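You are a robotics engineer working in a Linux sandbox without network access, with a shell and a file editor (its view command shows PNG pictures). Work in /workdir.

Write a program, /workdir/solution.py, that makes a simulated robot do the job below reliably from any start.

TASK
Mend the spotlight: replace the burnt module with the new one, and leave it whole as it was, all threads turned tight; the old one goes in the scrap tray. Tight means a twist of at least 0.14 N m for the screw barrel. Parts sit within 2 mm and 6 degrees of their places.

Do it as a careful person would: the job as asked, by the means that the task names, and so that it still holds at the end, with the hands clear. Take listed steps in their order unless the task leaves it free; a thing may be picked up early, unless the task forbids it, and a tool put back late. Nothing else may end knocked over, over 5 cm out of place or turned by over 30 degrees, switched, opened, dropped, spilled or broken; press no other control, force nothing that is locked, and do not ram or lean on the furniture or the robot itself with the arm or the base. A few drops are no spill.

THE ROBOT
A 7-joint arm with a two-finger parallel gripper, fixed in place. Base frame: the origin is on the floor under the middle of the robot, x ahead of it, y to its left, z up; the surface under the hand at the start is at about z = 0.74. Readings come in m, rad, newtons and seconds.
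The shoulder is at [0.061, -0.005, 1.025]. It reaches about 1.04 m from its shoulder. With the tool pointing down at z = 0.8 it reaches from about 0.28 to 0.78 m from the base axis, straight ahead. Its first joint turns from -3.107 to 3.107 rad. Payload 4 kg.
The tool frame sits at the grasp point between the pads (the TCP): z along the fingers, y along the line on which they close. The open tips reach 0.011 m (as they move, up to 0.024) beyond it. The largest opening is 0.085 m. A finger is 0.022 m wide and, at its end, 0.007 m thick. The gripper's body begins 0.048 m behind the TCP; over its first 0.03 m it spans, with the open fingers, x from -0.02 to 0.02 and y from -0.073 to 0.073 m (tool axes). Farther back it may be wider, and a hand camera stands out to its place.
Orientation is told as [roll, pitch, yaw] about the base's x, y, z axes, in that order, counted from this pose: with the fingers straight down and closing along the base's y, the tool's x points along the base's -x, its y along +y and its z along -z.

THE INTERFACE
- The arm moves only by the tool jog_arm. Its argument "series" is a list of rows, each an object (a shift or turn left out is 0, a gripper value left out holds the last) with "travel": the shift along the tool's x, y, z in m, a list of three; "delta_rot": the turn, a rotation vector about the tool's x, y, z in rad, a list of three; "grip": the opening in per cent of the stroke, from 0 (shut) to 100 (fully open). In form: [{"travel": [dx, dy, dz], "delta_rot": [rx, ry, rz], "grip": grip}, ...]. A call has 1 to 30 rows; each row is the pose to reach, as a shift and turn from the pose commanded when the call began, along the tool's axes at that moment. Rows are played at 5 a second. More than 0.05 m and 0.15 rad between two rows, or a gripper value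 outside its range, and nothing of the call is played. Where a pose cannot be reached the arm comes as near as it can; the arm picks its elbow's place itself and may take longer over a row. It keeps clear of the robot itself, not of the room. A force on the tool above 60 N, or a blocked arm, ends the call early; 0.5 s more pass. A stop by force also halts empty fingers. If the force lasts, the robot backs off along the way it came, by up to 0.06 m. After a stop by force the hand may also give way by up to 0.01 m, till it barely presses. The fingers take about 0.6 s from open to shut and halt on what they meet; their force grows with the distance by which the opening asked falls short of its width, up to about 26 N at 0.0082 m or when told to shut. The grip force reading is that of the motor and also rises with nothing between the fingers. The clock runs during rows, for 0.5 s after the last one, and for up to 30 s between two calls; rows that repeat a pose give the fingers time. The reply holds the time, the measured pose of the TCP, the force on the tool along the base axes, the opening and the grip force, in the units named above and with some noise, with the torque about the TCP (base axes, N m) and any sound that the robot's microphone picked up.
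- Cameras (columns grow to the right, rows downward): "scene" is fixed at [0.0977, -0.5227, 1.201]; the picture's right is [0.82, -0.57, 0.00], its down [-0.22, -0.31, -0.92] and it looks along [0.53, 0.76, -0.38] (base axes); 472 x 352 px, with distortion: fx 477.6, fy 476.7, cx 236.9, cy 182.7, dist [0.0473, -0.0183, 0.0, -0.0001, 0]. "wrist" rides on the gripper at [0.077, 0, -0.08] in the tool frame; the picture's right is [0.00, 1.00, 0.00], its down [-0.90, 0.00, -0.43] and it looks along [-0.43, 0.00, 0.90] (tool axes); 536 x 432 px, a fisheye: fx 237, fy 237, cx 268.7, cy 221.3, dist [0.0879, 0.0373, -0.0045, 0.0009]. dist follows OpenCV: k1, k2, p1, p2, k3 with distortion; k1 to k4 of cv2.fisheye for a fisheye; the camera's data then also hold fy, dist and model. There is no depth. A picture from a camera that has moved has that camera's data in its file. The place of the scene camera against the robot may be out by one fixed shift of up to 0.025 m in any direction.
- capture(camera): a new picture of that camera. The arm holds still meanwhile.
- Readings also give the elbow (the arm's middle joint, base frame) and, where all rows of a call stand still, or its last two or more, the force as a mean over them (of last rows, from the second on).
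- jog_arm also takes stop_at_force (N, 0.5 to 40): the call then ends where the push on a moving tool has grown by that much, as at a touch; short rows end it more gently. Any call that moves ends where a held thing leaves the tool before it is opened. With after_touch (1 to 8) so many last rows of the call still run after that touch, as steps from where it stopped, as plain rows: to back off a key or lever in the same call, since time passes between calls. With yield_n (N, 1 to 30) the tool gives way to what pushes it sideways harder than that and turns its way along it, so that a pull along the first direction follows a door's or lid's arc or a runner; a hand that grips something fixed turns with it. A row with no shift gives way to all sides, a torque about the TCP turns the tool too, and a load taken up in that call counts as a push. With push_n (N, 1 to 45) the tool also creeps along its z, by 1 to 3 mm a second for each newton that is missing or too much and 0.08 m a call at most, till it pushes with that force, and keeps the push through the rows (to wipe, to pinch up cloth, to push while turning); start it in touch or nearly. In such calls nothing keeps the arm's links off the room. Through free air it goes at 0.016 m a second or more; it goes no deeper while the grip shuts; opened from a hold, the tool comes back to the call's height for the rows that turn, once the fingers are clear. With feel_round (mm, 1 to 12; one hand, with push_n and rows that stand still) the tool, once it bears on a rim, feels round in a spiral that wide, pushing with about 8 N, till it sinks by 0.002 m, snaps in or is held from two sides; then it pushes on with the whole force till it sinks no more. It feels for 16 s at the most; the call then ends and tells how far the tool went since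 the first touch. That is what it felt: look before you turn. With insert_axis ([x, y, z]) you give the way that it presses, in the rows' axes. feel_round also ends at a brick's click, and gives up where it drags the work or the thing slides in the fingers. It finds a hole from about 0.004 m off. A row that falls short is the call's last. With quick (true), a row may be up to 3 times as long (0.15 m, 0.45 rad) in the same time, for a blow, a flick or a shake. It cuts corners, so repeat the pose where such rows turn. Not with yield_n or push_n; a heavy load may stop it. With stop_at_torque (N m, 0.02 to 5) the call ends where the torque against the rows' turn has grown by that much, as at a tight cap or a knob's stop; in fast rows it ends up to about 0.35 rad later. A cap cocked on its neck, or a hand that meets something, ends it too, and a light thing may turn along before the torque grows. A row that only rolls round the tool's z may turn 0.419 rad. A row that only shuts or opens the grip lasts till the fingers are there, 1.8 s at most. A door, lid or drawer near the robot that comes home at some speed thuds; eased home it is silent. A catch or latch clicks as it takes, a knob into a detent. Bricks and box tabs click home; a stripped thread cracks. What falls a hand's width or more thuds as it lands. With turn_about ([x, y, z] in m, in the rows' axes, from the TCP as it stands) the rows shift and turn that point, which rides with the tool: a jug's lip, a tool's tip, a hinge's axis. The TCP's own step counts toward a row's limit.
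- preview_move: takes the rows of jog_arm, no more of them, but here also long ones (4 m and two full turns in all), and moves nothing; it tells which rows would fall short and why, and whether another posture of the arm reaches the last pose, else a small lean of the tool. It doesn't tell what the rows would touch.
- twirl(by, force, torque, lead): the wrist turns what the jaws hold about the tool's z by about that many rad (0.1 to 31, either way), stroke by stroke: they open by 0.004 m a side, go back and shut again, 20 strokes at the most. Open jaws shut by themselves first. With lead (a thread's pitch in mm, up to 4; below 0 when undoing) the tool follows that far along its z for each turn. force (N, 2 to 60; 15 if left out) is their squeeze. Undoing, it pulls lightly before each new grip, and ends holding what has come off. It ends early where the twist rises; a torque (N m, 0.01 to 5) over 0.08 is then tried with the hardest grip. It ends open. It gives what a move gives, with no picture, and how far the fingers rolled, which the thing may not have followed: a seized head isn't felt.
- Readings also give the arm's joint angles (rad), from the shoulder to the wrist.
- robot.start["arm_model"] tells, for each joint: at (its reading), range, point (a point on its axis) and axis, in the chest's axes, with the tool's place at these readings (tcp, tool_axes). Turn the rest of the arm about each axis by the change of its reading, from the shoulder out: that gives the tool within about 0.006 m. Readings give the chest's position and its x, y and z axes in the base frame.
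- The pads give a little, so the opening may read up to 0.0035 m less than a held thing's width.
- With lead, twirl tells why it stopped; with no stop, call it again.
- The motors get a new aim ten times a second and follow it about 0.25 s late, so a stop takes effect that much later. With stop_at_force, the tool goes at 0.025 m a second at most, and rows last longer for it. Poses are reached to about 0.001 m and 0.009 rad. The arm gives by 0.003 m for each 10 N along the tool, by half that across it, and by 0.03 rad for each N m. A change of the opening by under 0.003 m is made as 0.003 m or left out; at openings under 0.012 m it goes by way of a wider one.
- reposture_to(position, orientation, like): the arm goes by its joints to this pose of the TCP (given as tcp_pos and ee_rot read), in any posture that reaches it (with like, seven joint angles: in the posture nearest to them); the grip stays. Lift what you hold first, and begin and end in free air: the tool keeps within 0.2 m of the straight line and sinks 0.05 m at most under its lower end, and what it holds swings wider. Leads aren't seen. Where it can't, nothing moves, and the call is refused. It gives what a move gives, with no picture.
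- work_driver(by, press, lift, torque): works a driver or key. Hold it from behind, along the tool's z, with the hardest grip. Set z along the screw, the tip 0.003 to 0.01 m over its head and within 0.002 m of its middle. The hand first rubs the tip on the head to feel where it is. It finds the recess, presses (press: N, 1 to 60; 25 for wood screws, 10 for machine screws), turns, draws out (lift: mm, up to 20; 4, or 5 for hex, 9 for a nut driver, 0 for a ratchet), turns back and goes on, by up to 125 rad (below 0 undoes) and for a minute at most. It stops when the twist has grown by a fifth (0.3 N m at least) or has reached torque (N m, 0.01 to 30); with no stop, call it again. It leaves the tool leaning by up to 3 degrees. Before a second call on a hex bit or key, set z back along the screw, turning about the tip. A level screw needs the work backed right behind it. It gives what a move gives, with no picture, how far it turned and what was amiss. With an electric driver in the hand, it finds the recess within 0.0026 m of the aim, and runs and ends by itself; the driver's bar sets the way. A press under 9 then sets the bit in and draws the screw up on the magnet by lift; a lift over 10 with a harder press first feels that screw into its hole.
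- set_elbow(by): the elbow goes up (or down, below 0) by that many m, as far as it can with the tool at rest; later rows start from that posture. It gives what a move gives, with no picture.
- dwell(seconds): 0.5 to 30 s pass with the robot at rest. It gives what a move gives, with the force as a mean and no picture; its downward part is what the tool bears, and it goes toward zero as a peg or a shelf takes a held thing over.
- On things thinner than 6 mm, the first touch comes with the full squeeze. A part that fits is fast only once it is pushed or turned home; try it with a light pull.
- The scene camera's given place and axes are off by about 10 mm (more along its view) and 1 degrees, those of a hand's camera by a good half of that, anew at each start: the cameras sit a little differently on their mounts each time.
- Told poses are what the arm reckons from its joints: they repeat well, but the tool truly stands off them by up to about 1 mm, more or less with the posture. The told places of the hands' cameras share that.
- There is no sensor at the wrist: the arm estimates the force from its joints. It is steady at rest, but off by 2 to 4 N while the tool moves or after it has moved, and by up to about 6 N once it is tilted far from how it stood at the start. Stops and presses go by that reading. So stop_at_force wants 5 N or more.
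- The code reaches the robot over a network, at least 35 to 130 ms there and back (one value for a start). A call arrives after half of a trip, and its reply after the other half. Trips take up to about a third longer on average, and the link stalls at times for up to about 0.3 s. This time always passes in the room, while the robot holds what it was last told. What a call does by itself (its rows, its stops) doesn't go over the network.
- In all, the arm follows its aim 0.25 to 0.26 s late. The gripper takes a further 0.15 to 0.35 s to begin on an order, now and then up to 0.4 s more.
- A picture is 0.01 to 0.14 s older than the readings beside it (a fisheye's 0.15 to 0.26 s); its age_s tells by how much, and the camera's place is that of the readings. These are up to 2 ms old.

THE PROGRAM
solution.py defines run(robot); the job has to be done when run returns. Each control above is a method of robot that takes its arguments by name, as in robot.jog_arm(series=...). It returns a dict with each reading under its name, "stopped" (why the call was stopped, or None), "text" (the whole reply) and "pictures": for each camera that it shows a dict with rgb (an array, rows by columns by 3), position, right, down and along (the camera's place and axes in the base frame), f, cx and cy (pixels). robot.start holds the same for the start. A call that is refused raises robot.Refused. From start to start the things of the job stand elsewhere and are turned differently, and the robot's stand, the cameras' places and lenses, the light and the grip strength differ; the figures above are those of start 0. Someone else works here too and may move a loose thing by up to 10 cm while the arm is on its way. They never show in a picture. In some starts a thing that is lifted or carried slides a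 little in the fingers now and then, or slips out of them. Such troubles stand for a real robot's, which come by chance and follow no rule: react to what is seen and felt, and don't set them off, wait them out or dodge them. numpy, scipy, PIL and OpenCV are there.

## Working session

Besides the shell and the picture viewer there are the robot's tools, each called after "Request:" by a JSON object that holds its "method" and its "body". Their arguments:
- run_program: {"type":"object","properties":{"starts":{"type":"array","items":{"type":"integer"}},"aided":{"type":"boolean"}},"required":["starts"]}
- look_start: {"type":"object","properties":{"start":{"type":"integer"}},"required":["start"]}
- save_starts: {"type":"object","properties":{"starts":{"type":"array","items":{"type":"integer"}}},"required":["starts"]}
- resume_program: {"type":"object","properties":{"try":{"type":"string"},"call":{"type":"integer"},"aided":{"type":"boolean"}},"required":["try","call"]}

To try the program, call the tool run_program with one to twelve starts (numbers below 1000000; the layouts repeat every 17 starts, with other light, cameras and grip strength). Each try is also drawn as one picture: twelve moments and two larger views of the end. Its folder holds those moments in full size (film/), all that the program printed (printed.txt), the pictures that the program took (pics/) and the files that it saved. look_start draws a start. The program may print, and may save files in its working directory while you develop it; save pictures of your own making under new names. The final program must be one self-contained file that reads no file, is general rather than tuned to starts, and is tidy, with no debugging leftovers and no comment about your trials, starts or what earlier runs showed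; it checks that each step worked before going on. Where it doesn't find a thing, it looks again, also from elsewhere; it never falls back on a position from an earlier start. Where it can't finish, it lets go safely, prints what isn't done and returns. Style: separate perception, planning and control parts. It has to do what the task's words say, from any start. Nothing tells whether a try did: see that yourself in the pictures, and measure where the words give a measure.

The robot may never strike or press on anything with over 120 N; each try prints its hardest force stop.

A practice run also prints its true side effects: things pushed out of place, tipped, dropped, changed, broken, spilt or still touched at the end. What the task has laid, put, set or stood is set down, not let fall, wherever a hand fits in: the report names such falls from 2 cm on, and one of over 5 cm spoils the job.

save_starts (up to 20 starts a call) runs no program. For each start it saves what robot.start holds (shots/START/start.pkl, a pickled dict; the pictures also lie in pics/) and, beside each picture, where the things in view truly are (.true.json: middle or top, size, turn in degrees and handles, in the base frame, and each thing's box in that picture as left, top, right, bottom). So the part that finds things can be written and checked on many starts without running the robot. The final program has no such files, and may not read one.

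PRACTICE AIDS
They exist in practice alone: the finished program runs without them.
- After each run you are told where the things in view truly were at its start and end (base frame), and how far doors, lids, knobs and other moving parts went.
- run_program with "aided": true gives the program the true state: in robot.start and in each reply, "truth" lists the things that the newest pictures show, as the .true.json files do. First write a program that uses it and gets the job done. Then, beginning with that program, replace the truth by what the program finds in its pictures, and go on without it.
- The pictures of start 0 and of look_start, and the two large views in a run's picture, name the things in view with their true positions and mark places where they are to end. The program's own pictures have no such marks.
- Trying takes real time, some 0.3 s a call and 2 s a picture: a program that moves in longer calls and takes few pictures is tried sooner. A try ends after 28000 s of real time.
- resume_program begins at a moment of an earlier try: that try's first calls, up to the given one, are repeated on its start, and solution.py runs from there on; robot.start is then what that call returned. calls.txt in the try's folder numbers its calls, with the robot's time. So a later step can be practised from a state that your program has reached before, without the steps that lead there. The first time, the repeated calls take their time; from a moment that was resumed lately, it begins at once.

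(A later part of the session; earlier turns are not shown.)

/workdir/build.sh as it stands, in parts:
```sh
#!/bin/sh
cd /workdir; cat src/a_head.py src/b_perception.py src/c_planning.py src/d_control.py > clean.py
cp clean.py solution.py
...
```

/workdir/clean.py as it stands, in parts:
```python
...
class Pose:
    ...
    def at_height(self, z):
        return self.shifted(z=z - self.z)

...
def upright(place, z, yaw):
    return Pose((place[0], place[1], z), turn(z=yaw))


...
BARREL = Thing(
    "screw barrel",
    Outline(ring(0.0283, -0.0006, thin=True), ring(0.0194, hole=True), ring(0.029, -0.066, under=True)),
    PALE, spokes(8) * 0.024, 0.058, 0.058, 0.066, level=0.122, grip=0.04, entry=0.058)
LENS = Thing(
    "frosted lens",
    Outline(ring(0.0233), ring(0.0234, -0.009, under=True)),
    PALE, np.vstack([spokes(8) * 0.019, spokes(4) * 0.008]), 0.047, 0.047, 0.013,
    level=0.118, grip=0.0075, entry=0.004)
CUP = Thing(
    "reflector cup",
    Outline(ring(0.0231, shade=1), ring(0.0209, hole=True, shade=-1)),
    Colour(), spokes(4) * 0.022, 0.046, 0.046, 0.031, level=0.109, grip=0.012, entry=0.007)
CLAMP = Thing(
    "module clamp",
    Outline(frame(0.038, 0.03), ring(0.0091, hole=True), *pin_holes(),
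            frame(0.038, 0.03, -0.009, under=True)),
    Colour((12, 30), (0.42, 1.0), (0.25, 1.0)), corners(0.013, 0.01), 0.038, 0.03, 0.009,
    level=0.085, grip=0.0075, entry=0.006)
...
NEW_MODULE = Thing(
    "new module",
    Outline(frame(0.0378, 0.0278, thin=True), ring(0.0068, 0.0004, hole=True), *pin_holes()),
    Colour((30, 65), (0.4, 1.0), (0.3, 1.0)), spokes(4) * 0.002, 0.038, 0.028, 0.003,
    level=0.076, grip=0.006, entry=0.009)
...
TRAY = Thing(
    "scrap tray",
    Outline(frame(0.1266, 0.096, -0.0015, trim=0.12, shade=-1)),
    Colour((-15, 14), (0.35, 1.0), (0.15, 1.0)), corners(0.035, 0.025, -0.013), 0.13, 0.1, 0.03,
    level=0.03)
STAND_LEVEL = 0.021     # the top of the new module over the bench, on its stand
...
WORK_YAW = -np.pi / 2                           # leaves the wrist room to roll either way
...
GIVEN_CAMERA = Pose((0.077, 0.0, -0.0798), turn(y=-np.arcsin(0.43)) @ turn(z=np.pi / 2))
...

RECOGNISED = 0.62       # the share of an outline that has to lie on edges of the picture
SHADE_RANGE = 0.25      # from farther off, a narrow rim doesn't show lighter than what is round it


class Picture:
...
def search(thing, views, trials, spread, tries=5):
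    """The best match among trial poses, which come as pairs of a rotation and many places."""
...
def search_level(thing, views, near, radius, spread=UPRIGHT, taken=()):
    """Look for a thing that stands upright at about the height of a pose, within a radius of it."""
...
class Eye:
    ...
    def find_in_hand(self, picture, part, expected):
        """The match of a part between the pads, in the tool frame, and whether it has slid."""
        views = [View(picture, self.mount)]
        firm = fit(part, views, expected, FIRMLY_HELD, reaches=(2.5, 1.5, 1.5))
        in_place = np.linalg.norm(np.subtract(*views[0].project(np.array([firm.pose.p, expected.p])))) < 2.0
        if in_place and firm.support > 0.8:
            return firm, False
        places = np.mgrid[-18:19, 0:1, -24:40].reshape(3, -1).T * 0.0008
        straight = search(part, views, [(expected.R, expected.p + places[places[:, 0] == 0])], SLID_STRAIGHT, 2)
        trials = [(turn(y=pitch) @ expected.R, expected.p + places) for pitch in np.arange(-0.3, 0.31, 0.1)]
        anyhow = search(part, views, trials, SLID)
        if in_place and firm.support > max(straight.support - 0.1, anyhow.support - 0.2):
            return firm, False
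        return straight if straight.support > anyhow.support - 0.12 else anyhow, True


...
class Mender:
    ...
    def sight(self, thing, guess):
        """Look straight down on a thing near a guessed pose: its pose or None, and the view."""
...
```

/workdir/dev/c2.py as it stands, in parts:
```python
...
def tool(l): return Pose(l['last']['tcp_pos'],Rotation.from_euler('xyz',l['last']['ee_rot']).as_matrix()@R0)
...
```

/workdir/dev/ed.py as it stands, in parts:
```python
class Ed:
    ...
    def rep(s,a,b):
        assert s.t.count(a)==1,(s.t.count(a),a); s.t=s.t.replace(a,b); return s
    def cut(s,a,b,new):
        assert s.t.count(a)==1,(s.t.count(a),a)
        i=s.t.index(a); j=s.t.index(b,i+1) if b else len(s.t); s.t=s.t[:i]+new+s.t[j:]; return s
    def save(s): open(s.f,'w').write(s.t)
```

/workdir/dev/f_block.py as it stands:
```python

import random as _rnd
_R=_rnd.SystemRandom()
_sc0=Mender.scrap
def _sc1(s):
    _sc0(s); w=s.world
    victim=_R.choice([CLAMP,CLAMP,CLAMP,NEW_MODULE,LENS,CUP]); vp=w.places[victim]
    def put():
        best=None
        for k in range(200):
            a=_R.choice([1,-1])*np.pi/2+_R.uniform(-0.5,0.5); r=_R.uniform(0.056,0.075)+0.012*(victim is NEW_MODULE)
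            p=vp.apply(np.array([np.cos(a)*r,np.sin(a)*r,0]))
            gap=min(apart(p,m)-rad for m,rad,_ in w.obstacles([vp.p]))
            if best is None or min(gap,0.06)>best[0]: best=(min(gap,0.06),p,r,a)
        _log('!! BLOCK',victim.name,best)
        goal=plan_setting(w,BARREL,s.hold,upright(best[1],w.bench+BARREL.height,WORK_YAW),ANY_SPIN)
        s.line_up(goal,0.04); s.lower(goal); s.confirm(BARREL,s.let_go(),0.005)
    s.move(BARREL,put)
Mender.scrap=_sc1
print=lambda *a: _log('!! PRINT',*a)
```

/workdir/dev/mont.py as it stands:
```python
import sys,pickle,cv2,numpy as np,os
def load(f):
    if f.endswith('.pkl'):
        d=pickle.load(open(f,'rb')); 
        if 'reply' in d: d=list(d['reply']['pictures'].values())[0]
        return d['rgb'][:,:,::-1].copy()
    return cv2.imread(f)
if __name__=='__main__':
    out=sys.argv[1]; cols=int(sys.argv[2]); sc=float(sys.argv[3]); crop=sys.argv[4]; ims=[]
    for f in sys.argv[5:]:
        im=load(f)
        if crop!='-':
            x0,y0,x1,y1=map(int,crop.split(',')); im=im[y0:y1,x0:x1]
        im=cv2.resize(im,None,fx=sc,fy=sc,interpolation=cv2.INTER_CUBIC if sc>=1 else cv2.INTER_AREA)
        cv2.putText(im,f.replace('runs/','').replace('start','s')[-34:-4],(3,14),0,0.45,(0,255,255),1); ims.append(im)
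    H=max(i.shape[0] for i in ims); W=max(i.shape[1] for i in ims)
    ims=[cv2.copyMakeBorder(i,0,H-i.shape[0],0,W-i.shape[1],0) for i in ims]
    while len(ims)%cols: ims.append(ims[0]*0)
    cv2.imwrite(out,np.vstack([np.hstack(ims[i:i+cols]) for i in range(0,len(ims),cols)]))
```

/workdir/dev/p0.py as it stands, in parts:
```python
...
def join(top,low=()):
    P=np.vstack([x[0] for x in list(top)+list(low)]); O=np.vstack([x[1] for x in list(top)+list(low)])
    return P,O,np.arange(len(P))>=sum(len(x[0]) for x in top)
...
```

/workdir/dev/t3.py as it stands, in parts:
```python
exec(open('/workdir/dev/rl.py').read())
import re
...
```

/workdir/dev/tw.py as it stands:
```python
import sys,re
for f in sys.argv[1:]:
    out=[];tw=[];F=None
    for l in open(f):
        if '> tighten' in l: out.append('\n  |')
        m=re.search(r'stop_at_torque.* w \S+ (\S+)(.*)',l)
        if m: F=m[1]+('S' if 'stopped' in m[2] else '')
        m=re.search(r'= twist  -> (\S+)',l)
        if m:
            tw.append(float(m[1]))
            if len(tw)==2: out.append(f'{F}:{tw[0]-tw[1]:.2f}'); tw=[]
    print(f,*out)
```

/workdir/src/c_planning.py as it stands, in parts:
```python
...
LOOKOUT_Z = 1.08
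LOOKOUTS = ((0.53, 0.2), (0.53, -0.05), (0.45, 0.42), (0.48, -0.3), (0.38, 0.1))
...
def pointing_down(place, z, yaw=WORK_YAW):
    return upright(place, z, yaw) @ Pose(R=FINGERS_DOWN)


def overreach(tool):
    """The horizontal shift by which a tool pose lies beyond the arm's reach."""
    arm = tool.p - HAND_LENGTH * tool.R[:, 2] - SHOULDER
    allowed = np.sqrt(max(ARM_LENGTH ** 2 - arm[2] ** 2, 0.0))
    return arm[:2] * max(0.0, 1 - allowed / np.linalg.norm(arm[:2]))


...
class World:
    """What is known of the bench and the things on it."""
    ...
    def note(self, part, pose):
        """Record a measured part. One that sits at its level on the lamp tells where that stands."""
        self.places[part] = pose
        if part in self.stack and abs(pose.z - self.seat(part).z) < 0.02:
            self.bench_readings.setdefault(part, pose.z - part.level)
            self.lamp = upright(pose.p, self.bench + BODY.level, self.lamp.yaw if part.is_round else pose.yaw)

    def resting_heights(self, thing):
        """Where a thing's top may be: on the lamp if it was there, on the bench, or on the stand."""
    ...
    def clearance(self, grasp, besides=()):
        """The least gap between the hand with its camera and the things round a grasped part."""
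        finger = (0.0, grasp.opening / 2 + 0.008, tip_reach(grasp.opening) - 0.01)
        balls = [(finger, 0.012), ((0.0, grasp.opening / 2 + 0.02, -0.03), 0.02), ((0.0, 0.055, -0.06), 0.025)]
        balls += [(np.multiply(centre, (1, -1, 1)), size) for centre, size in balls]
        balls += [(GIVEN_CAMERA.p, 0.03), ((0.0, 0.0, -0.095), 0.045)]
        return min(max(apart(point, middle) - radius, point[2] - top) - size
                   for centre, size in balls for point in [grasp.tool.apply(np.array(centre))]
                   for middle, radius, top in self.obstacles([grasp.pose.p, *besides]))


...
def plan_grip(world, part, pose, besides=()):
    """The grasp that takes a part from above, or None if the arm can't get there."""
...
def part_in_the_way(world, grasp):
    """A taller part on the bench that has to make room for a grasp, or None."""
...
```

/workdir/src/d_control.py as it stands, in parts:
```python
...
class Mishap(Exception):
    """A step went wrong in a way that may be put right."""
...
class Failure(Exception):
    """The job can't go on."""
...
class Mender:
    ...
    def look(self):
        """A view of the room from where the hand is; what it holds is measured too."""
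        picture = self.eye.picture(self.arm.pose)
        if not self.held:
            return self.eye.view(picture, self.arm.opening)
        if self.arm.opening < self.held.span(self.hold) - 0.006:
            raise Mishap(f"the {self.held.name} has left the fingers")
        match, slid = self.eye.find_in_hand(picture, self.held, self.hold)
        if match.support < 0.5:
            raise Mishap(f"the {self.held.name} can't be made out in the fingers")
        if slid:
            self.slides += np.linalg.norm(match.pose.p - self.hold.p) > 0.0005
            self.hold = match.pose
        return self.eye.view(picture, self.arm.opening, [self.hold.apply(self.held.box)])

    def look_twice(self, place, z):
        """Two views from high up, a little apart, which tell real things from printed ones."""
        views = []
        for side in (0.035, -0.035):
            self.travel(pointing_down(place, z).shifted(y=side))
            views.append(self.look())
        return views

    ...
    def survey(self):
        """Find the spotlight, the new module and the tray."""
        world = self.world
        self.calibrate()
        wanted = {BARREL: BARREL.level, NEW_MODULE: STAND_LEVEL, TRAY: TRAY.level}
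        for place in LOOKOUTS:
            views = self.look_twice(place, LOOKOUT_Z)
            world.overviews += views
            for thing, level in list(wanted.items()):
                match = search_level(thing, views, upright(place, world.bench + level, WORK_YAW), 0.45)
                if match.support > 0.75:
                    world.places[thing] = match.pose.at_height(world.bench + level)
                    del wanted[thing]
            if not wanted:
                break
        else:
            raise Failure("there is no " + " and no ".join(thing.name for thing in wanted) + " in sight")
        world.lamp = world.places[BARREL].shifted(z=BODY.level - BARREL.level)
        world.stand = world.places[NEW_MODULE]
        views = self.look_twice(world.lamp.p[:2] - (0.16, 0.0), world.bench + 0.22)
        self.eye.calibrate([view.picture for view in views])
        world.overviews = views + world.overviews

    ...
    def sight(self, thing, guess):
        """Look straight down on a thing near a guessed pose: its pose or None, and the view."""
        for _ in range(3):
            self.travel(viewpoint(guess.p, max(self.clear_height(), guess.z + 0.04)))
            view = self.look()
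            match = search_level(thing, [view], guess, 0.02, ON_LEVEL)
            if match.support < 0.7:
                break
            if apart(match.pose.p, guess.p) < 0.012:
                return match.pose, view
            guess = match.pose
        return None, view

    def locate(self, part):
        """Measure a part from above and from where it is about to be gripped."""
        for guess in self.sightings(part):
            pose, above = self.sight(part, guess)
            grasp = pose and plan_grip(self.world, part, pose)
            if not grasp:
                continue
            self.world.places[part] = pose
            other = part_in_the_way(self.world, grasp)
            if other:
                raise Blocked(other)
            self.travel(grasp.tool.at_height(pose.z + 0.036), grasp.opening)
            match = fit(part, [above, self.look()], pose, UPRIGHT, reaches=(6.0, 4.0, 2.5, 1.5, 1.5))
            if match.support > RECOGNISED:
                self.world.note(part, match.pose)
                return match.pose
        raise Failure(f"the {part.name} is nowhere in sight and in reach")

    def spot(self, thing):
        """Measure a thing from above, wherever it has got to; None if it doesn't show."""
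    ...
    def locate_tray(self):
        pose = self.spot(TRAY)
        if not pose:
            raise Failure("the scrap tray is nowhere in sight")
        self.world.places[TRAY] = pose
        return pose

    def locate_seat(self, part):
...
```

```bash
cd /workdir && cat > /tmp/e3.py <<'E'
import sys; sys.path.insert(0,'/workdir/dev')
from ed import Ed
Ed('c_planning.py').rep('''        """The least gap between the hand with its camera and the things round a grasped part."""
''','''        """The least gap from the things round a grasped part to the hand or its line of sight."""
''').rep('''        balls += [(GIVEN_CAMERA.p, 0.03), ((0.0, 0.0, -0.095), 0.045)]
''','''        balls += [(GIVEN_CAMERA.p, 0.03), ((0.0, 0.0, -0.095), 0.045)]
        balls += [(GIVEN_CAMERA.p + (grasp.hold.p - GIVEN_CAMERA.p) * share, grasp.part.width / 2 * share)
                  for share in (0.3, 0.45, 0.6, 0.75)]
''').save()
E
python3 /tmp/e3.py && python3 - <<'E'
p='/workdir/dev/f_block.py'; t=open(p).read()
t=t.replace("            gap=min(","            if overreach(pointing_down(p,0.9)).any(): continue\n            gap=min(").replace("_R.uniform(-0.5,0.5)","_R.uniform(-1.2,1.2)").replace("_R.uniform(0.056,0.075)","_R.uniform(0.058,0.08)")
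open(p,'w').write(t)
E
./build.sh dev dev/f_block.py; python3 - <<'E'
import sys; sys.path.insert(0,'/workdir')
from clean import *
for part in (CLAMP,LENS,CUP,NEW_MODULE):
  for r in (0.058,0.07,0.085,0.1,0.114):
    out=[]
    for a in range(0,360,20):
        w=World(); w.stack=[]; w.lamp=upright((0.69,0.13),0.8035,WORK_YAW); w.stand=upright((0.6,0.33),0.761,WORK_YAW)
        pose=upright((0.45,0.1),0.74+part.height,WORK_YAW) if part is not NEW_MODULE else w.stand
        w.places={part:pose,BARREL:upright(pose.p[:2]+r*np.array([np.cos(np.radians(a)),np.sin(np.radians(a))]),0.806,0)}
        g=plan_grip(w,part,pose); o=part_in_the_way(w,g)
        out.append('BLK' if o else f"{np.degrees(g.tool.yaw):.0f}"+('!' if w.clearance(g)<0.003 else ''))
    print(part.name[:8],r,*out)
E
```

```text
1419 solution.py
module c 0.058 BLK BLK BLK BLK BLK BLK BLK BLK 180 180 180 BLK BLK -90 -90 BLK BLK BLK
module c 0.07 BLK BLK BLK -90 BLK BLK -90 BLK 180 180 180 BLK -90 -90 -90 -90 BLK BLK
module c 0.085 180 180 180 -90 -90 -90 -90 180 180 180 180 180 -90 -90 -90 -90 180 180
module c 0.1 180 180 -90 -90 -90 -90 -90 -90 180 180 180 -90 -90 -90 -90 -90 -90 180
module c 0.114 -90 -90 -90 -90 -90 -90 -90 -90 -90 -90 -90 -90 -90 -90 -90 -90 -90 -90
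frosted  0.058 -20 BLK BLK BLK BLK BLK BLK BLK 180 -160 -140 -120 -100 -90 -90 -80 -60 -40
frosted  0.07 -30 -10 BLK BLK BLK BLK BLK BLK -170 -150 -130 -110 -90 -90 -90 -90 -70 -50
frosted  0.085 -40 -120 -100 -90 -70 -110 -90 -80 -60 -40 -120 -100 -90 -90 -90 -90 -80 -60
frosted  0.1 -50 -110 -90 -90 -90 -90 -90 -90 -70 -50 -110 -90 -90 -90 -90 -90 -90 -70
frosted  0.114 -110 -90 -90 -90 -90 -90 -90 -90 -90 -110 -90 -90 -90 -90 -90 -90 -90 -90
reflecto 0.058 -20 -10 BLK BLK BLK BLK BLK BLK 180 -160 -140 -120 -100 -90 -90 -80 -60 -40
reflecto 0.07 -30 -10 -100 -80 -60 -120 -100 -80 -170 -150 -130 -110 -90 -90 -90 -90 -70 -50
reflecto 0.085 -40 -120 -100 -90 -80 -100 -90 -80 -60 -40 -120 -100 -90 -90 -90 -90 -80 -60
reflecto 0.1 -60 -100 -90 -90 -90 -90 -90 -90 -80 -60 -100 -90 -90 -90 -90 -90 -90 -80
reflecto 0.114 -90 -90 -90 -90 -90 -90 -90 -90 -90 -90 -90 -90 -90 -90 -90 -90 -90 -90
new modu 0.058 -0 -0 BLK BLK BLK BLK BLK BLK BLK BLK BLK BLK BLK -90 -90 BLK BLK -0
new modu 0.07 -0 -0 -0 -90 BLK BLK -90 -0 BLK BLK BLK -0 -90 -90 -90 -90 -0 -0
new modu 0.085 -0 -0 -90 -90 -90 -90 -90 -90 -0 -0 -0 -90 -90 -90 -90 -90 -90 -0
new modu 0.1 -90 -90 -90 -90 -90 -90 -90 -90 -90 -90 -90 -90 -90 -90 -90 -90 -90 -90
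new modu 0.114 -90 -90 -90 -90 -90 -90 -90 -90 -90 -90 -90 -90 -90 -90 -90 -90 -90 -90
```

Request:
{"method": "run_program", "body": {"starts": [138,139,140,141,142,146]}}

```text
start 138: the program ran to its end; ended at 540 s after 376 calls; force stops 0; side effects: none; picture: runs/030_start138/film.png
truly, at the start (base frame, m): module middle [0.552, 0.28, 0.759], turned -90.0 degrees; frosted lens middle [0.592, 0.08, 0.852], turned -90.0 degrees; screw barrel middle [0.592, 0.08, 0.829], turned -90.0 degrees; scrap tray top [0.573, -0.159, 0.744], turned -129.0 degrees
truly, at the end (base frame, m): frosted lens middle [0.591, 0.08, 0.852], turned -82.0 degrees; screw barrel middle [0.592, 0.08, 0.829], turned -90.0 degrees; burnt module middle [0.572, -0.159, 0.745], turned -90.0 degrees; scrap tray top [0.573, -0.159, 0.744], turned -129.0 degrees; spotlight body middle [0.592, 0.08, 0.784], turned -91.0 degrees; leaflet middle [0.785, 0.174, 0.873], turned -77.0 degrees; scrap tray middle [0.573, -0.159, 0.755], turned -129.0 degrees

start 139: the program ran to its end; ended at 605 s after 407 calls; force stops 0; side effects: none; picture: runs/030_start139/film.png
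truly, at the start (base frame, m): module middle [0.652, 0.28, 0.759], turned -90.0 degrees; frosted lens middle [0.692, 0.08, 0.852], turned -90.0 degrees; screw barrel middle [0.692, 0.08, 0.829], turned -90.0 degrees; scrap tray top [0.63, -0.174, 0.744], turned -61.0 degrees; scrap tray middle [0.63, -0.174, 0.755], turned -61.0 degrees; spotlight body middle [0.692, 0.08, 0.784], turned -90.0 degrees
truly, at the end (base frame, m): frosted lens middle [0.692, 0.081, 0.852], turned -90.0 degrees; screw barrel middle [0.692, 0.08, 0.829], turned -90.0 degrees; burnt module middle [0.63, -0.173, 0.745], turned -90.0 degrees; scrap tray top [0.63, -0.175, 0.744], turned -61.0 degrees; spotlight body middle [0.692, 0.08, 0.784], turned -91.0 degrees; leaflet middle [0.917, 0.137, 0.873], turned -81.0 degrees

start 140: the program ran to its end; ended at 631 s after 412 calls; force stops 0; side effects: none; picture: runs/030_start140/film.png
truly, at the start (base frame, m): module middle [0.602, 0.33, 0.759], turned -90.0 degrees; frosted lens middle [0.642, 0.13, 0.852], turned -90.0 degrees; screw barrel middle [0.642, 0.13, 0.829], turned -90.0 degrees; scrap tray top [0.612, -0.051, 0.744], turned -99.0 degrees; spotlight body middle [0.642, 0.13, 0.784], turned -90.0 degrees; scrap tray middle [0.612, -0.051, 0.755], turned -99.0 degrees
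truly, at the end (base frame, m): frosted lens middle [0.641, 0.13, 0.852], turned -101.0 degrees; screw barrel middle [0.642, 0.13, 0.829], turned -89.0 degrees; burnt module middle [0.612, -0.051, 0.745], turned -90.0 degrees; scrap tray top [0.612, -0.051, 0.744], turned -99.0 degrees; spotlight body middle [0.642, 0.13, 0.784], turned -91.0 degrees; scrap tray middle [0.612, -0.051, 0.755], turned -99.0 degrees; leaflet middle [0.875, 0.213, 0.873], turned -75.0 degrees

start 141: the program ran to its end; ended at 574 s after 411 calls; force stops 0; side effects: none; picture: runs/030_start141/film.png
truly, at the start (base frame, m): module middle [0.602, 0.38, 0.759], turned -90.0 degrees; frosted lens middle [0.642, 0.18, 0.852], turned -90.0 degrees; screw barrel middle [0.642, 0.18, 0.829], turned -90.0 degrees; scrap tray top [0.607, -0.08, 0.744], turned -124.0 degrees; spotlight body middle [0.642, 0.18, 0.784], turned -90.0 degrees
truly, at the end (base frame, m): frosted lens middle [0.642, 0.18, 0.852], turned -91.0 degrees; screw barrel middle [0.642, 0.18, 0.829], turned -52.0 degrees; burnt module middle [0.607, -0.08, 0.745], turned -90.0 degrees; scrap tray top [0.607, -0.08, 0.744], turned -124.0 degrees; spotlight body middle [0.642, 0.18, 0.784], turned -91.0 degrees; scrap tray middle [0.607, -0.08, 0.755], turned -124.0 degrees; leaflet middle [0.869, 0.056, 0.873], turned -81.0 degrees

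start 142: the program ran to its end; ended at 596 s after 408 calls; force stops 0; side effects: none; picture: runs/030_start142/film.png
truly, at the start (base frame, m): module middle [0.602, 0.38, 0.759], turned -90.0 degrees; frosted lens middle [0.642, 0.18, 0.852], turned -90.0 degrees; screw barrel middle [0.642, 0.18, 0.829], turned -90.0 degrees; scrap tray top [0.65, 0.024, 0.744], turned -91.0 degrees; spotlight body middle [0.642, 0.18, 0.784], turned -90.0 degrees; scrap tray middle [0.65, 0.024, 0.755], turned -91.0 degrees
truly, at the end (base frame, m): frosted lens middle [0.642, 0.18, 0.852], turned -91.0 degrees; screw barrel middle [0.642, 0.18, 0.829], turned -91.0 degrees; burnt module middle [0.65, 0.024, 0.745], turned -90.0 degrees; scrap tray top [0.651, 0.024, 0.744], turned -91.0 degrees; spotlight body middle [0.642, 0.18, 0.784], turned -91.0 degrees; scrap tray middle [0.651, 0.024, 0.755], turned -91.0 degrees; leaflet middle [0.89, 0.114, 0.873], turned -85.0 degrees

start 146: the program ran to its end; ended at 587 s after 397 calls; force stops 0; side effects: none; picture: runs/030_start146/film.png
truly, at the start (base frame, m): module middle [0.552, 0.38, 0.759], turned -90.0 degrees; frosted lens middle [0.592, 0.18, 0.852], turned -90.0 degrees; screw barrel middle [0.592, 0.18, 0.829], turned -90.0 degrees; scrap tray top [0.552, -0.05, 0.744], turned -63.0 degrees; bulb body middle [0.552, -0.312, 0.78], turned 0.0 degrees; scrap tray middle [0.552, -0.05, 0.755], turned -63.0 degrees; bulb body middle [0.552, -0.39, 0.78], turned 0.0 degrees; bulb driver middle [0.637, -0.312, 0.761], turned -90.0 degrees
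truly, at the end (base frame, m): frosted lens middle [0.591, 0.18, 0.852], turned -88.0 degrees; screw barrel middle [0.592, 0.18, 0.829], turned -40.0 degrees; burnt module middle [0.553, -0.05, 0.745], turned -90.0 degrees; scrap tray top [0.552, -0.05, 0.744], turned -63.0 degrees; spotlight body middle [0.592, 0.18, 0.784], turned -91.0 degrees; leaflet middle [0.805, 0.17, 0.873], turned -87.0 degrees; scrap tray middle [0.552, -0.05, 0.755], turned -63.0 degrees
```

```bash
cd /workdir && python3 dev/ev.py runs/030*/log.txt | cut -c1-150 | grep -v "mended"; for s in 141 146; do grep "plan_grip  screw\|plan_setting  screw" runs/030_start$s/log.txt | sed 's/.*= //' | awk '{print $1,$7,$(NF-2),$(NF-1)}' | tr '\n' ';'; echo; done; python3 dev/tw.py runs/030*/log.txt | tr -d '\n' | sed 's/None://g; s/runs/\nruns/g'
```

```text
030_start138 high 2.2@c167; 
   264.9 c184    !! BLOCK module clamp (0.06, array([0.3367, 0.0891, 0.7485]), 0.06585383289490337, -0.5684545400 
   525.2 c364     !! PRINT The screw barrel stalls at a twist of 0.45 N m. 
030_start139 p10 barrel@shut_on dx0.0 dz1.1 dt0.1; 
   286.0 c188    !! BLOCK frosted lens (0.06, array([0.5205, 0.2216, 0.7527]), 0.07211521597480257, -2.2289739704 
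   394.8 c272      !! RAISE locate the screw barrel is in the way 
   394.8 c272   !! PRINT Trying again: the screw barrel is in the way. 
   589.0 c395     !! PRINT The screw barrel stalls at a twist of 0.41 N m. 
030_start140 high 2.1@c167; 
   280.0 c184    !! BLOCK module clamp (0.06, array([0.3856, 0.0493, 0.749 ]), 0.07152605586013375, -2.3356134828 
   329.2 c219      !! RAISE locate the screw barrel is in the way 
   329.2 c219   !! PRINT Trying again: the screw barrel is in the way. 
   616.4 c400     !! PRINT The screw barrel stalls at a twist of 0.38 N m. 
030_start141 
   258.0 c184    !! BLOCK reflector cup (0.06, array([0.3972, 0.0359, 0.7713]), 0.07071057293668502, -1.575861367 
   560.0 c399     !! PRINT The screw barrel stalls at a twist of 0.31 N m. 
030_start142 
   273.1 c184    !! BLOCK frosted lens (0.06, array([0.4919, 0.3339, 0.7538]), 0.06782779665241685, -2.5895283398 high 3.6@c236; 
   386.1 c273      !! RAISE locate the screw barrel is in the way 
   386.1 c273   !! PRINT Trying again: the screw barrel is in the way. p104 barrel@shut_on dx-0.3 dz-1.1 dt-0.4; 
   582.2 c396     !! PRINT The screw barrel stalls at a twist of 0.40 N m. 
030_start146 high 2.1@c167; 
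   274.3 c184    !! BLOCK new module (0.06, array([0.6251, 0.3892, 0.761 ]), 0.07470742516597662, 1.6762686813058 
   572.9 c385     !! PRINT The screw barrel stalls at a twist of 0.29 N m. 
('fit', 'module clamp') 13 0.0:140/v75 v76 0.89:146/v32 v33 0.93:139/v34 v35 0.93:142/v32 v33 0.94:138/v32 v33
('hand', 'burnt module') 30 0.57:146/p45 0.67:138/p45 0.69:146/p46 0.74:138/p44 0.74:139/p48
('hand', 'frosted lens') 60 0.78:146/p18 0.79:146/p89 0.8:138/p87 0.8:138/p89 0.8:139/p100
('hand', 'new module') 30 0.75:146/p64 0.79:146/p61 0.8:146/p60 0.82:139/p66 0.85:138/p64
('hand', 'reflector cup') 60 0.75:142/p28 0.8:146/p29 0.81:139/p31 0.81:139/p80 0.82:139/p32
('hand', 'screw barrel') 111 0.74:146/p8 0.76:139/p108 0.77:138/p9 0.77:139/p10 0.77:146/p9
('sight', 'spotlight body') 12 0.78:141/v70 0.78:146/v70 0.8:146/v62 0.85:138/v70 0.88:140/v83
plan_grip y-89.9 y-90.0 t180.0>;plan_grip y-89.7 y-90.0 t180.0>;plan_setting y-0.0 807.0 y-90.0;plan_grip y-89.8 y-90.0 t180.0>;plan_grip y-89.8 y-90.0 t180.0>;plan_setting y-0.0 806.7 y-50.0;plan_grip y-49.8 y-90.0 t180.0>;plan_grip y-49.8 y-90.0 t180.0>;plan_setting y-0.0 867.2 y-90.8;plan_grip y-90.8 y-90.0 t180.0>;
plan_grip y-89.9 y-90.0 t180.0>;plan_grip y-89.8 y-90.0 t180.0>;plan_setting y-0.0 806.9 y-90.0;plan_grip y-89.9 y-90.0 t180.0>;plan_grip y-89.8 y-90.0 t180.0>;plan_setting y0.0 806.1 y-90.0;plan_grip y-89.9 y-140.0 t180.0>;plan_grip y-89.8 y-140.0 t180.0>;plan_setting y-0.0 866.6 y-91.1;plan_grip y-91.0 y-90.0 t180.0>;

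runs/030_start138/log.txt   | -0.10 -0.01 0.12 0.02 -0.04 0.04 0.36 0.53
runs/030_start139/log.txt   | -0.06 -0.04 -0.01 0.01 0.04 -0.07 0.36 0.47
runs/030_start140/log.txt   | -0.03 -0.05 -0.01 -0.02 0.03 -0.04 0.43 0.32
runs/030_start141/log.txt   | 0.06 0.02 -0.07 -0.03 -0.09 -0.02 0.10 0.32 0.22 0.25 0.12 0.32 0.31
runs/030_start142/log.txt   | 0.12 0.02 -0.04 0.00 -0.01 -0.04 0.40 0.40
runs/030_start146/log.txt   | -0.10 0.00 -0.02 0.14 0.02 -0.03 0.26 0.21 0.21 0.35 0.23
```

```bash
cd /workdir && python3 dev/ev.py runs/02[789]*/log.txt runs/030*/log.txt | grep "^(" | grep -v " 0.0:" | cut -c1-150; cat dev/rl.py; grep "p4[345] " runs/030_start146/log.txt | cut -c1-200
```

```text
('confirm', 'new module') 25 0.79:139/v67 0.8:139/v67 0.81:138/v58 0.81:138/v65 0.81:139/v60
('fit', 'burnt module') 26 0.69:138/v51 v52 0.79:146/v42 v43 0.81:138/v42 v43 0.82:142/v42 v43 0.84:141/v42 v43
('hand', 'burnt module') 131 0.57:146/p45 0.57:146/p45 0.6:146/p45 0.67:138/p45 0.67:138/p45
('hand', 'frosted lens') 243 0.73:138/p79 0.74:138/p93 0.74:146/p18 0.74:146/p89 0.75:146/p18
('hand', 'module clamp') 331 0.34:141/p68 0.34:141/p71 0.38:141/p77 0.38:141/p80 0.4:141/p74
('hand', 'new module') 128 0.75:146/p64 0.79:146/p61 0.8:146/p60 0.82:139/p62 0.82:139/p66
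('hand', 'reflector cup') 247 0.73:146/p28 0.75:142/p28 0.77:146/p30 0.8:139/p79 0.8:139/p79
('hand', 'screw barrel') 380 0.71:146/p9 0.73:146/p8 0.74:146/p8 0.74:148/p90 0.75:139/p10
"""Load views from the runs of the full program."""
import sys,glob,pickle,time,functools
exec(open('/workdir/src/a_head.py').read()+open('/workdir/src/b_perception.py').read()+open('/workdir/src/c_planning.py').read())
np.set_printoptions(precision=2,suppress=True,linewidth=200)
@functools.lru_cache(None)
def LOG(run): return pickle.load(open(f'/workdir/runs/{run}/log.pkl','rb'))
def getview(run,i,blind=True,mount=None):
    e=LOG(run)[i]; l=e['last']
    tool=Pose(l['tcp_pos'],Rotation.from_euler('xyz',l['ee_rot']).as_matrix()@FINGERS_DOWN)
    p=Picture(dict(e['cam'],rgb=cv2.imread(f'/workdir/runs/{run}/p{i:03d}.png')[:,:,::-1]),tool)
    eye=Eye(None); eye.mount=Pose(*(mount or LOG(run)[-1]['mount']))
    v=eye.view(p,l['gripper_width']) if blind else View(p,p.tool@eye.mount)
    v.eye=eye; v.truth=e['truth']; v.last=l
    return v
def overlay(view,thing,pose,S=3,half=100,dots=True):
    c=view.project(pose.apply(np.array([0,0,-thing.height/3]))).round().astype(int); x0,y0=np.clip(c-half,0,[536-2*half,432-2*half])
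    im=cv2.resize(view.picture.image[y0:y0+2*half,x0:x0+2*half,::-1].clip(0,255).astype(np.uint8),None,fx=S,fy=S,interpolation=cv2.INTER_CUBIC)
    o=thing.outline; f=view.facing(o,pose); u,n=view.trace(pose.apply(o.points[f]),o.tangents[f]@pose.R.T)
    if len(u) and dots:
      d,g=view.picture.nearest_edges(u,n,o.shades[f],1.5)
      for q,e,s,ok in zip(u,d,g,view.sees(u)&~look_up(view.picture.glare,u)): cv2.circle(im,tuple((((q-[x0,y0]+0.5)*S-0.5)*16).astype(int)),24,(255,0,0) if not ok else (0,255,0) if abs(e)<0.9 and s>3.5 else (0,0,255),-1,cv2.LINE_AA,4)
    return im
def tile(ims,cols,out='/workdir/v/a.png'):
    while len(ims)%cols: ims.append(ims[0]*0)
    cv2.imwrite(out,np.vstack([np.hstack(ims[i:i+cols]) for i in range(0,len(ims),cols)]))
def F(x):
    if isinstance(x,Match): return f"{x.support:.2f}"+F(x.pose)
    return f"<{x.p[0]*1000:.1f} {x.p[1]*1000:.1f} {x.p[2]*1000:.1f} y{np.degrees(x.yaw):.1f} t{np.degrees(x.tilt):.1f}>"
 238.1 c156     = find_in_hand  p44 burnt module <0.3 -0.0 17.3 y-0.0 t179.9> -> (0.74<0.2 -0.1 17.3 y0.1 t179.9> False)
 241.1 c159    = find_in_hand  p45 burnt module <0.2 -0.1 17.3 y0.1 t179.9> -> (0.57<0.0 -0.1 17.3 y0.2 t179.9> False)
```

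```bash
cd /workdir && python3 dev/mont.py v/a.png 3 3 200,200,340,320 runs/030_start146/p044.png runs/030_start146/p045.png runs/030_start146/p046.png
```

```text
(no output)
```

View /workdir/v/a.png

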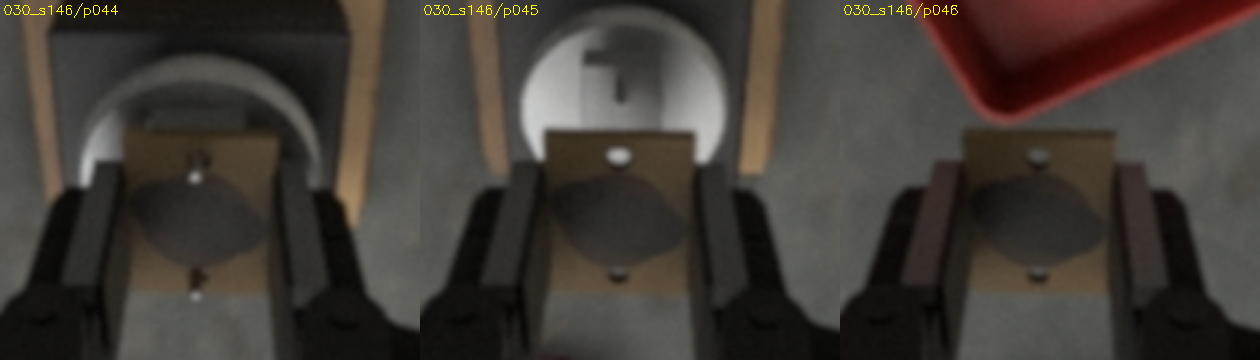

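```bash
cd /workdir && python3 - <<'E'
import re,glob,numpy as np
from collections import defaultdict
S=defaultdict(list)
for f in sorted(glob.glob('/workdir/runs/02[4-9]*/log.txt')+glob.glob('/workdir/runs/03*/log.txt')):
    st=[]
    for l in open(f):
        m=re.match(r' *\S+ c\d+( +)> (\w+)',l)
        if m:
            d=l.index('>'); st=[x for x in st if x[0]<d]+[(d,m[2])]
        m=re.search(r'= search_level (\w+ \w+) \((v[v\d ]+)\).*-> ([\d.]+)<',l)
        if m:
            d=l.index('='); fn=[x for x in st if x[0]<d][-1][1]
            S[fn if ' ' not in m[2] else 'far-'+fn,m[1]].append((float(m[3]),f[14:17]+f[23:-8]))
for k,v in sorted(S.items()):
    v.sort(); mid=[x for x in v if 0.3<x[0]<0.84]
    print(k,len(v),*[f"{a}:{b}" for a,b in (mid if len(mid)<12 else mid[:3]+mid[-9:])])
E
```

```text
('confirm', 'frosted lens') 71 0.8:028138 0.8:029146 0.81:027146
('confirm', 'module clamp') 74
('confirm', 'new module') 37 0.79:029139 0.8:026135 0.8:030139 0.81:029138 0.82:024136 0.82:027141 0.82:027149 0.82:028138 0.82:029141 0.83:024137 0.83:030138 0.83:030141
('confirm', 'reflector cup') 72
('confirm', 'screw barrel') 85
('far-locate', 'frosted lens') 14 0.77:029140 0.77:029140 0.81:028138
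('far-locate', 'module clamp') 18 0.78:029138 0.78:029138 0.79:029138 0.79:029138 0.8:029138
('far-locate', 'reflector cup') 25 0.31:026128 0.34:026135 0.35:026128 0.44:026135 0.5:026128 0.5:026128 0.5:026128 0.52:026135 0.53:026135 0.55:026135 0.68:026128 0.69:026128
('far-locate', 'screw barrel') 1
('far-spot', 'frosted lens') 14 0.34:028139 0.38:028138 0.38:028139 0.39:028138 0.43:028138 0.44:028138 0.44:028139 0.52:028139 0.75:028139 0.77:028139 0.82:028138
('far-spot', 'reflector cup') 1
('far-spot', 'spotlight body') 2
('far-survey', 'new module') 46
('far-survey', 'scrap tray') 66 0.38:024132 0.43:024135 0.43:024137 0.73:024135 0.73:024137 0.75:024131 0.75:027149 0.77:024126 0.79:024137 0.8:024130 0.81:024133 0.82:027144
('far-survey', 'screw barrel') 46 0.33:027139 0.33:027145 0.34:030139 0.36:028139 0.37:029139 0.45:024137
('is_scrapped', 'burnt module') 70 0.82:024126
('sight', 'burnt module') 39 0.72:024136 0.74:024126 0.78:024131 0.78:024132 0.8:024127 0.8:024133 0.82:024129 0.82:024134 0.82:029142
('sight', 'frosted lens') 130 0.33:028138 0.33:028138 0.34:028138 0.36:028138 0.38:029140 0.42:029140 0.44:029140
('sight', 'module clamp') 132
('sight', 'new module') 37
('sight', 'reflector cup') 110
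('sight', 'scrap tray') 111
('sight', 'screw barrel') 120
('sight', 'spotlight body') 74 0.77:029146 0.78:030141 0.78:030146 0.8:027149 0.8:030146 0.81:027141 0.82:024136 0.82:027145 0.82:027149 0.83:024137 0.83:027146
```

```bash
cd /workdir && cat > /tmp/e4.py <<'E'
import sys; sys.path.insert(0,'/workdir/dev')
from ed import Ed
Ed('b_perception.py').rep('''RECOGNISED = 0.62       # the share of an outline that has to lie on edges of the picture
''','''RECOGNISED = 0.62       # the share of an outline that has to lie on edges of the picture
BEYOND_DOUBT = 0.8
DIMLY_SEEN = 0.5
''').rep('''firm.support > 0.8:''','''firm.support > BEYOND_DOUBT:''').save()
Ed('d_control.py').rep('''        if match.support < 0.5:
            raise Mishap(f"the {self.held.name} can't be made out in the fingers")
        if slid:
''','''        if slid and match.support > DIMLY_SEEN:
''').rep('''        if match.support < 0.5:
            raise Mishap(f"the {part.name} can't be made out in the fingers")
        self.held, self.hold = part, match.pose
''','''        self.held, self.hold = part, match.pose if match.support > DIMLY_SEEN else expected
''').cut('''        wanted = {BARREL''','''        world.lamp = world.places[BARREL]''','''        levels = {BARREL: BARREL.level, NEW_MODULE: STAND_LEVEL, TRAY: TRAY.level}
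        best = dict.fromkeys(levels, RECOGNISED)
        for place in LOOKOUTS:
            doubtful = [thing for thing in levels if best[thing] < BEYOND_DOUBT]
            if not doubtful:
                break
            views = self.look_twice(place, LOOKOUT_Z)
            world.overviews += views
            for thing in doubtful:
                near = upright(place, world.bench + levels[thing], WORK_YAW)
                match = search_level(thing, views, near, 0.45)
                if match.support > best[thing]:
                    best[thing], world.places[thing] = match.support, match.pose.at_height(near.z)
        missing = [thing.name for thing in levels if thing not in world.places]
        if missing:
            raise Failure("there is no " + " and no ".join(missing) + " in sight")
''').rep('''                if match.support > 0.75:
                    yield''','''                if match.support > RECOGNISED:
                    yield''').rep('''            if match.support < 0.7:
''','''            if match.support < RECOGNISED:
''').rep('''        """Measure a part from above and from where it is about to be gripped."""
''','''        """Measure a part from above and from where it is about to be gripped.

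        Where the second view is unclear, two sightings from above that agree will do.
        """
        earlier = None
''').rep('''            if match.support > RECOGNISED:
                self.world.note(part, match.pose)
                return match.pose
''','''            if match.support > RECOGNISED:
                return self.world.note(part, match.pose)
            if earlier and np.linalg.norm(pose.p - earlier.p) < 0.0015:
                return self.world.note(part, pose)
            earlier = pose
''').save()
Ed('c_planning.py').rep('''self.lamp.yaw if part.is_round else pose.yaw)
''','''self.lamp.yaw if part.is_round else pose.yaw)
        return pose
''').save()
Ed('d_control.py').rep('''        self.world.places[TRAY] = pose
        return pose
''','''        return self.world.note(TRAY, pose)
''').save()
E
python3 /tmp/e4.py && ./build.sh && python3 -m pyflakes clean.py 2>&1 | head; awk 'length>120' clean.py | wc -l
```

```text
1405 solution.py
python3.13: No module named pyflakes
0
```

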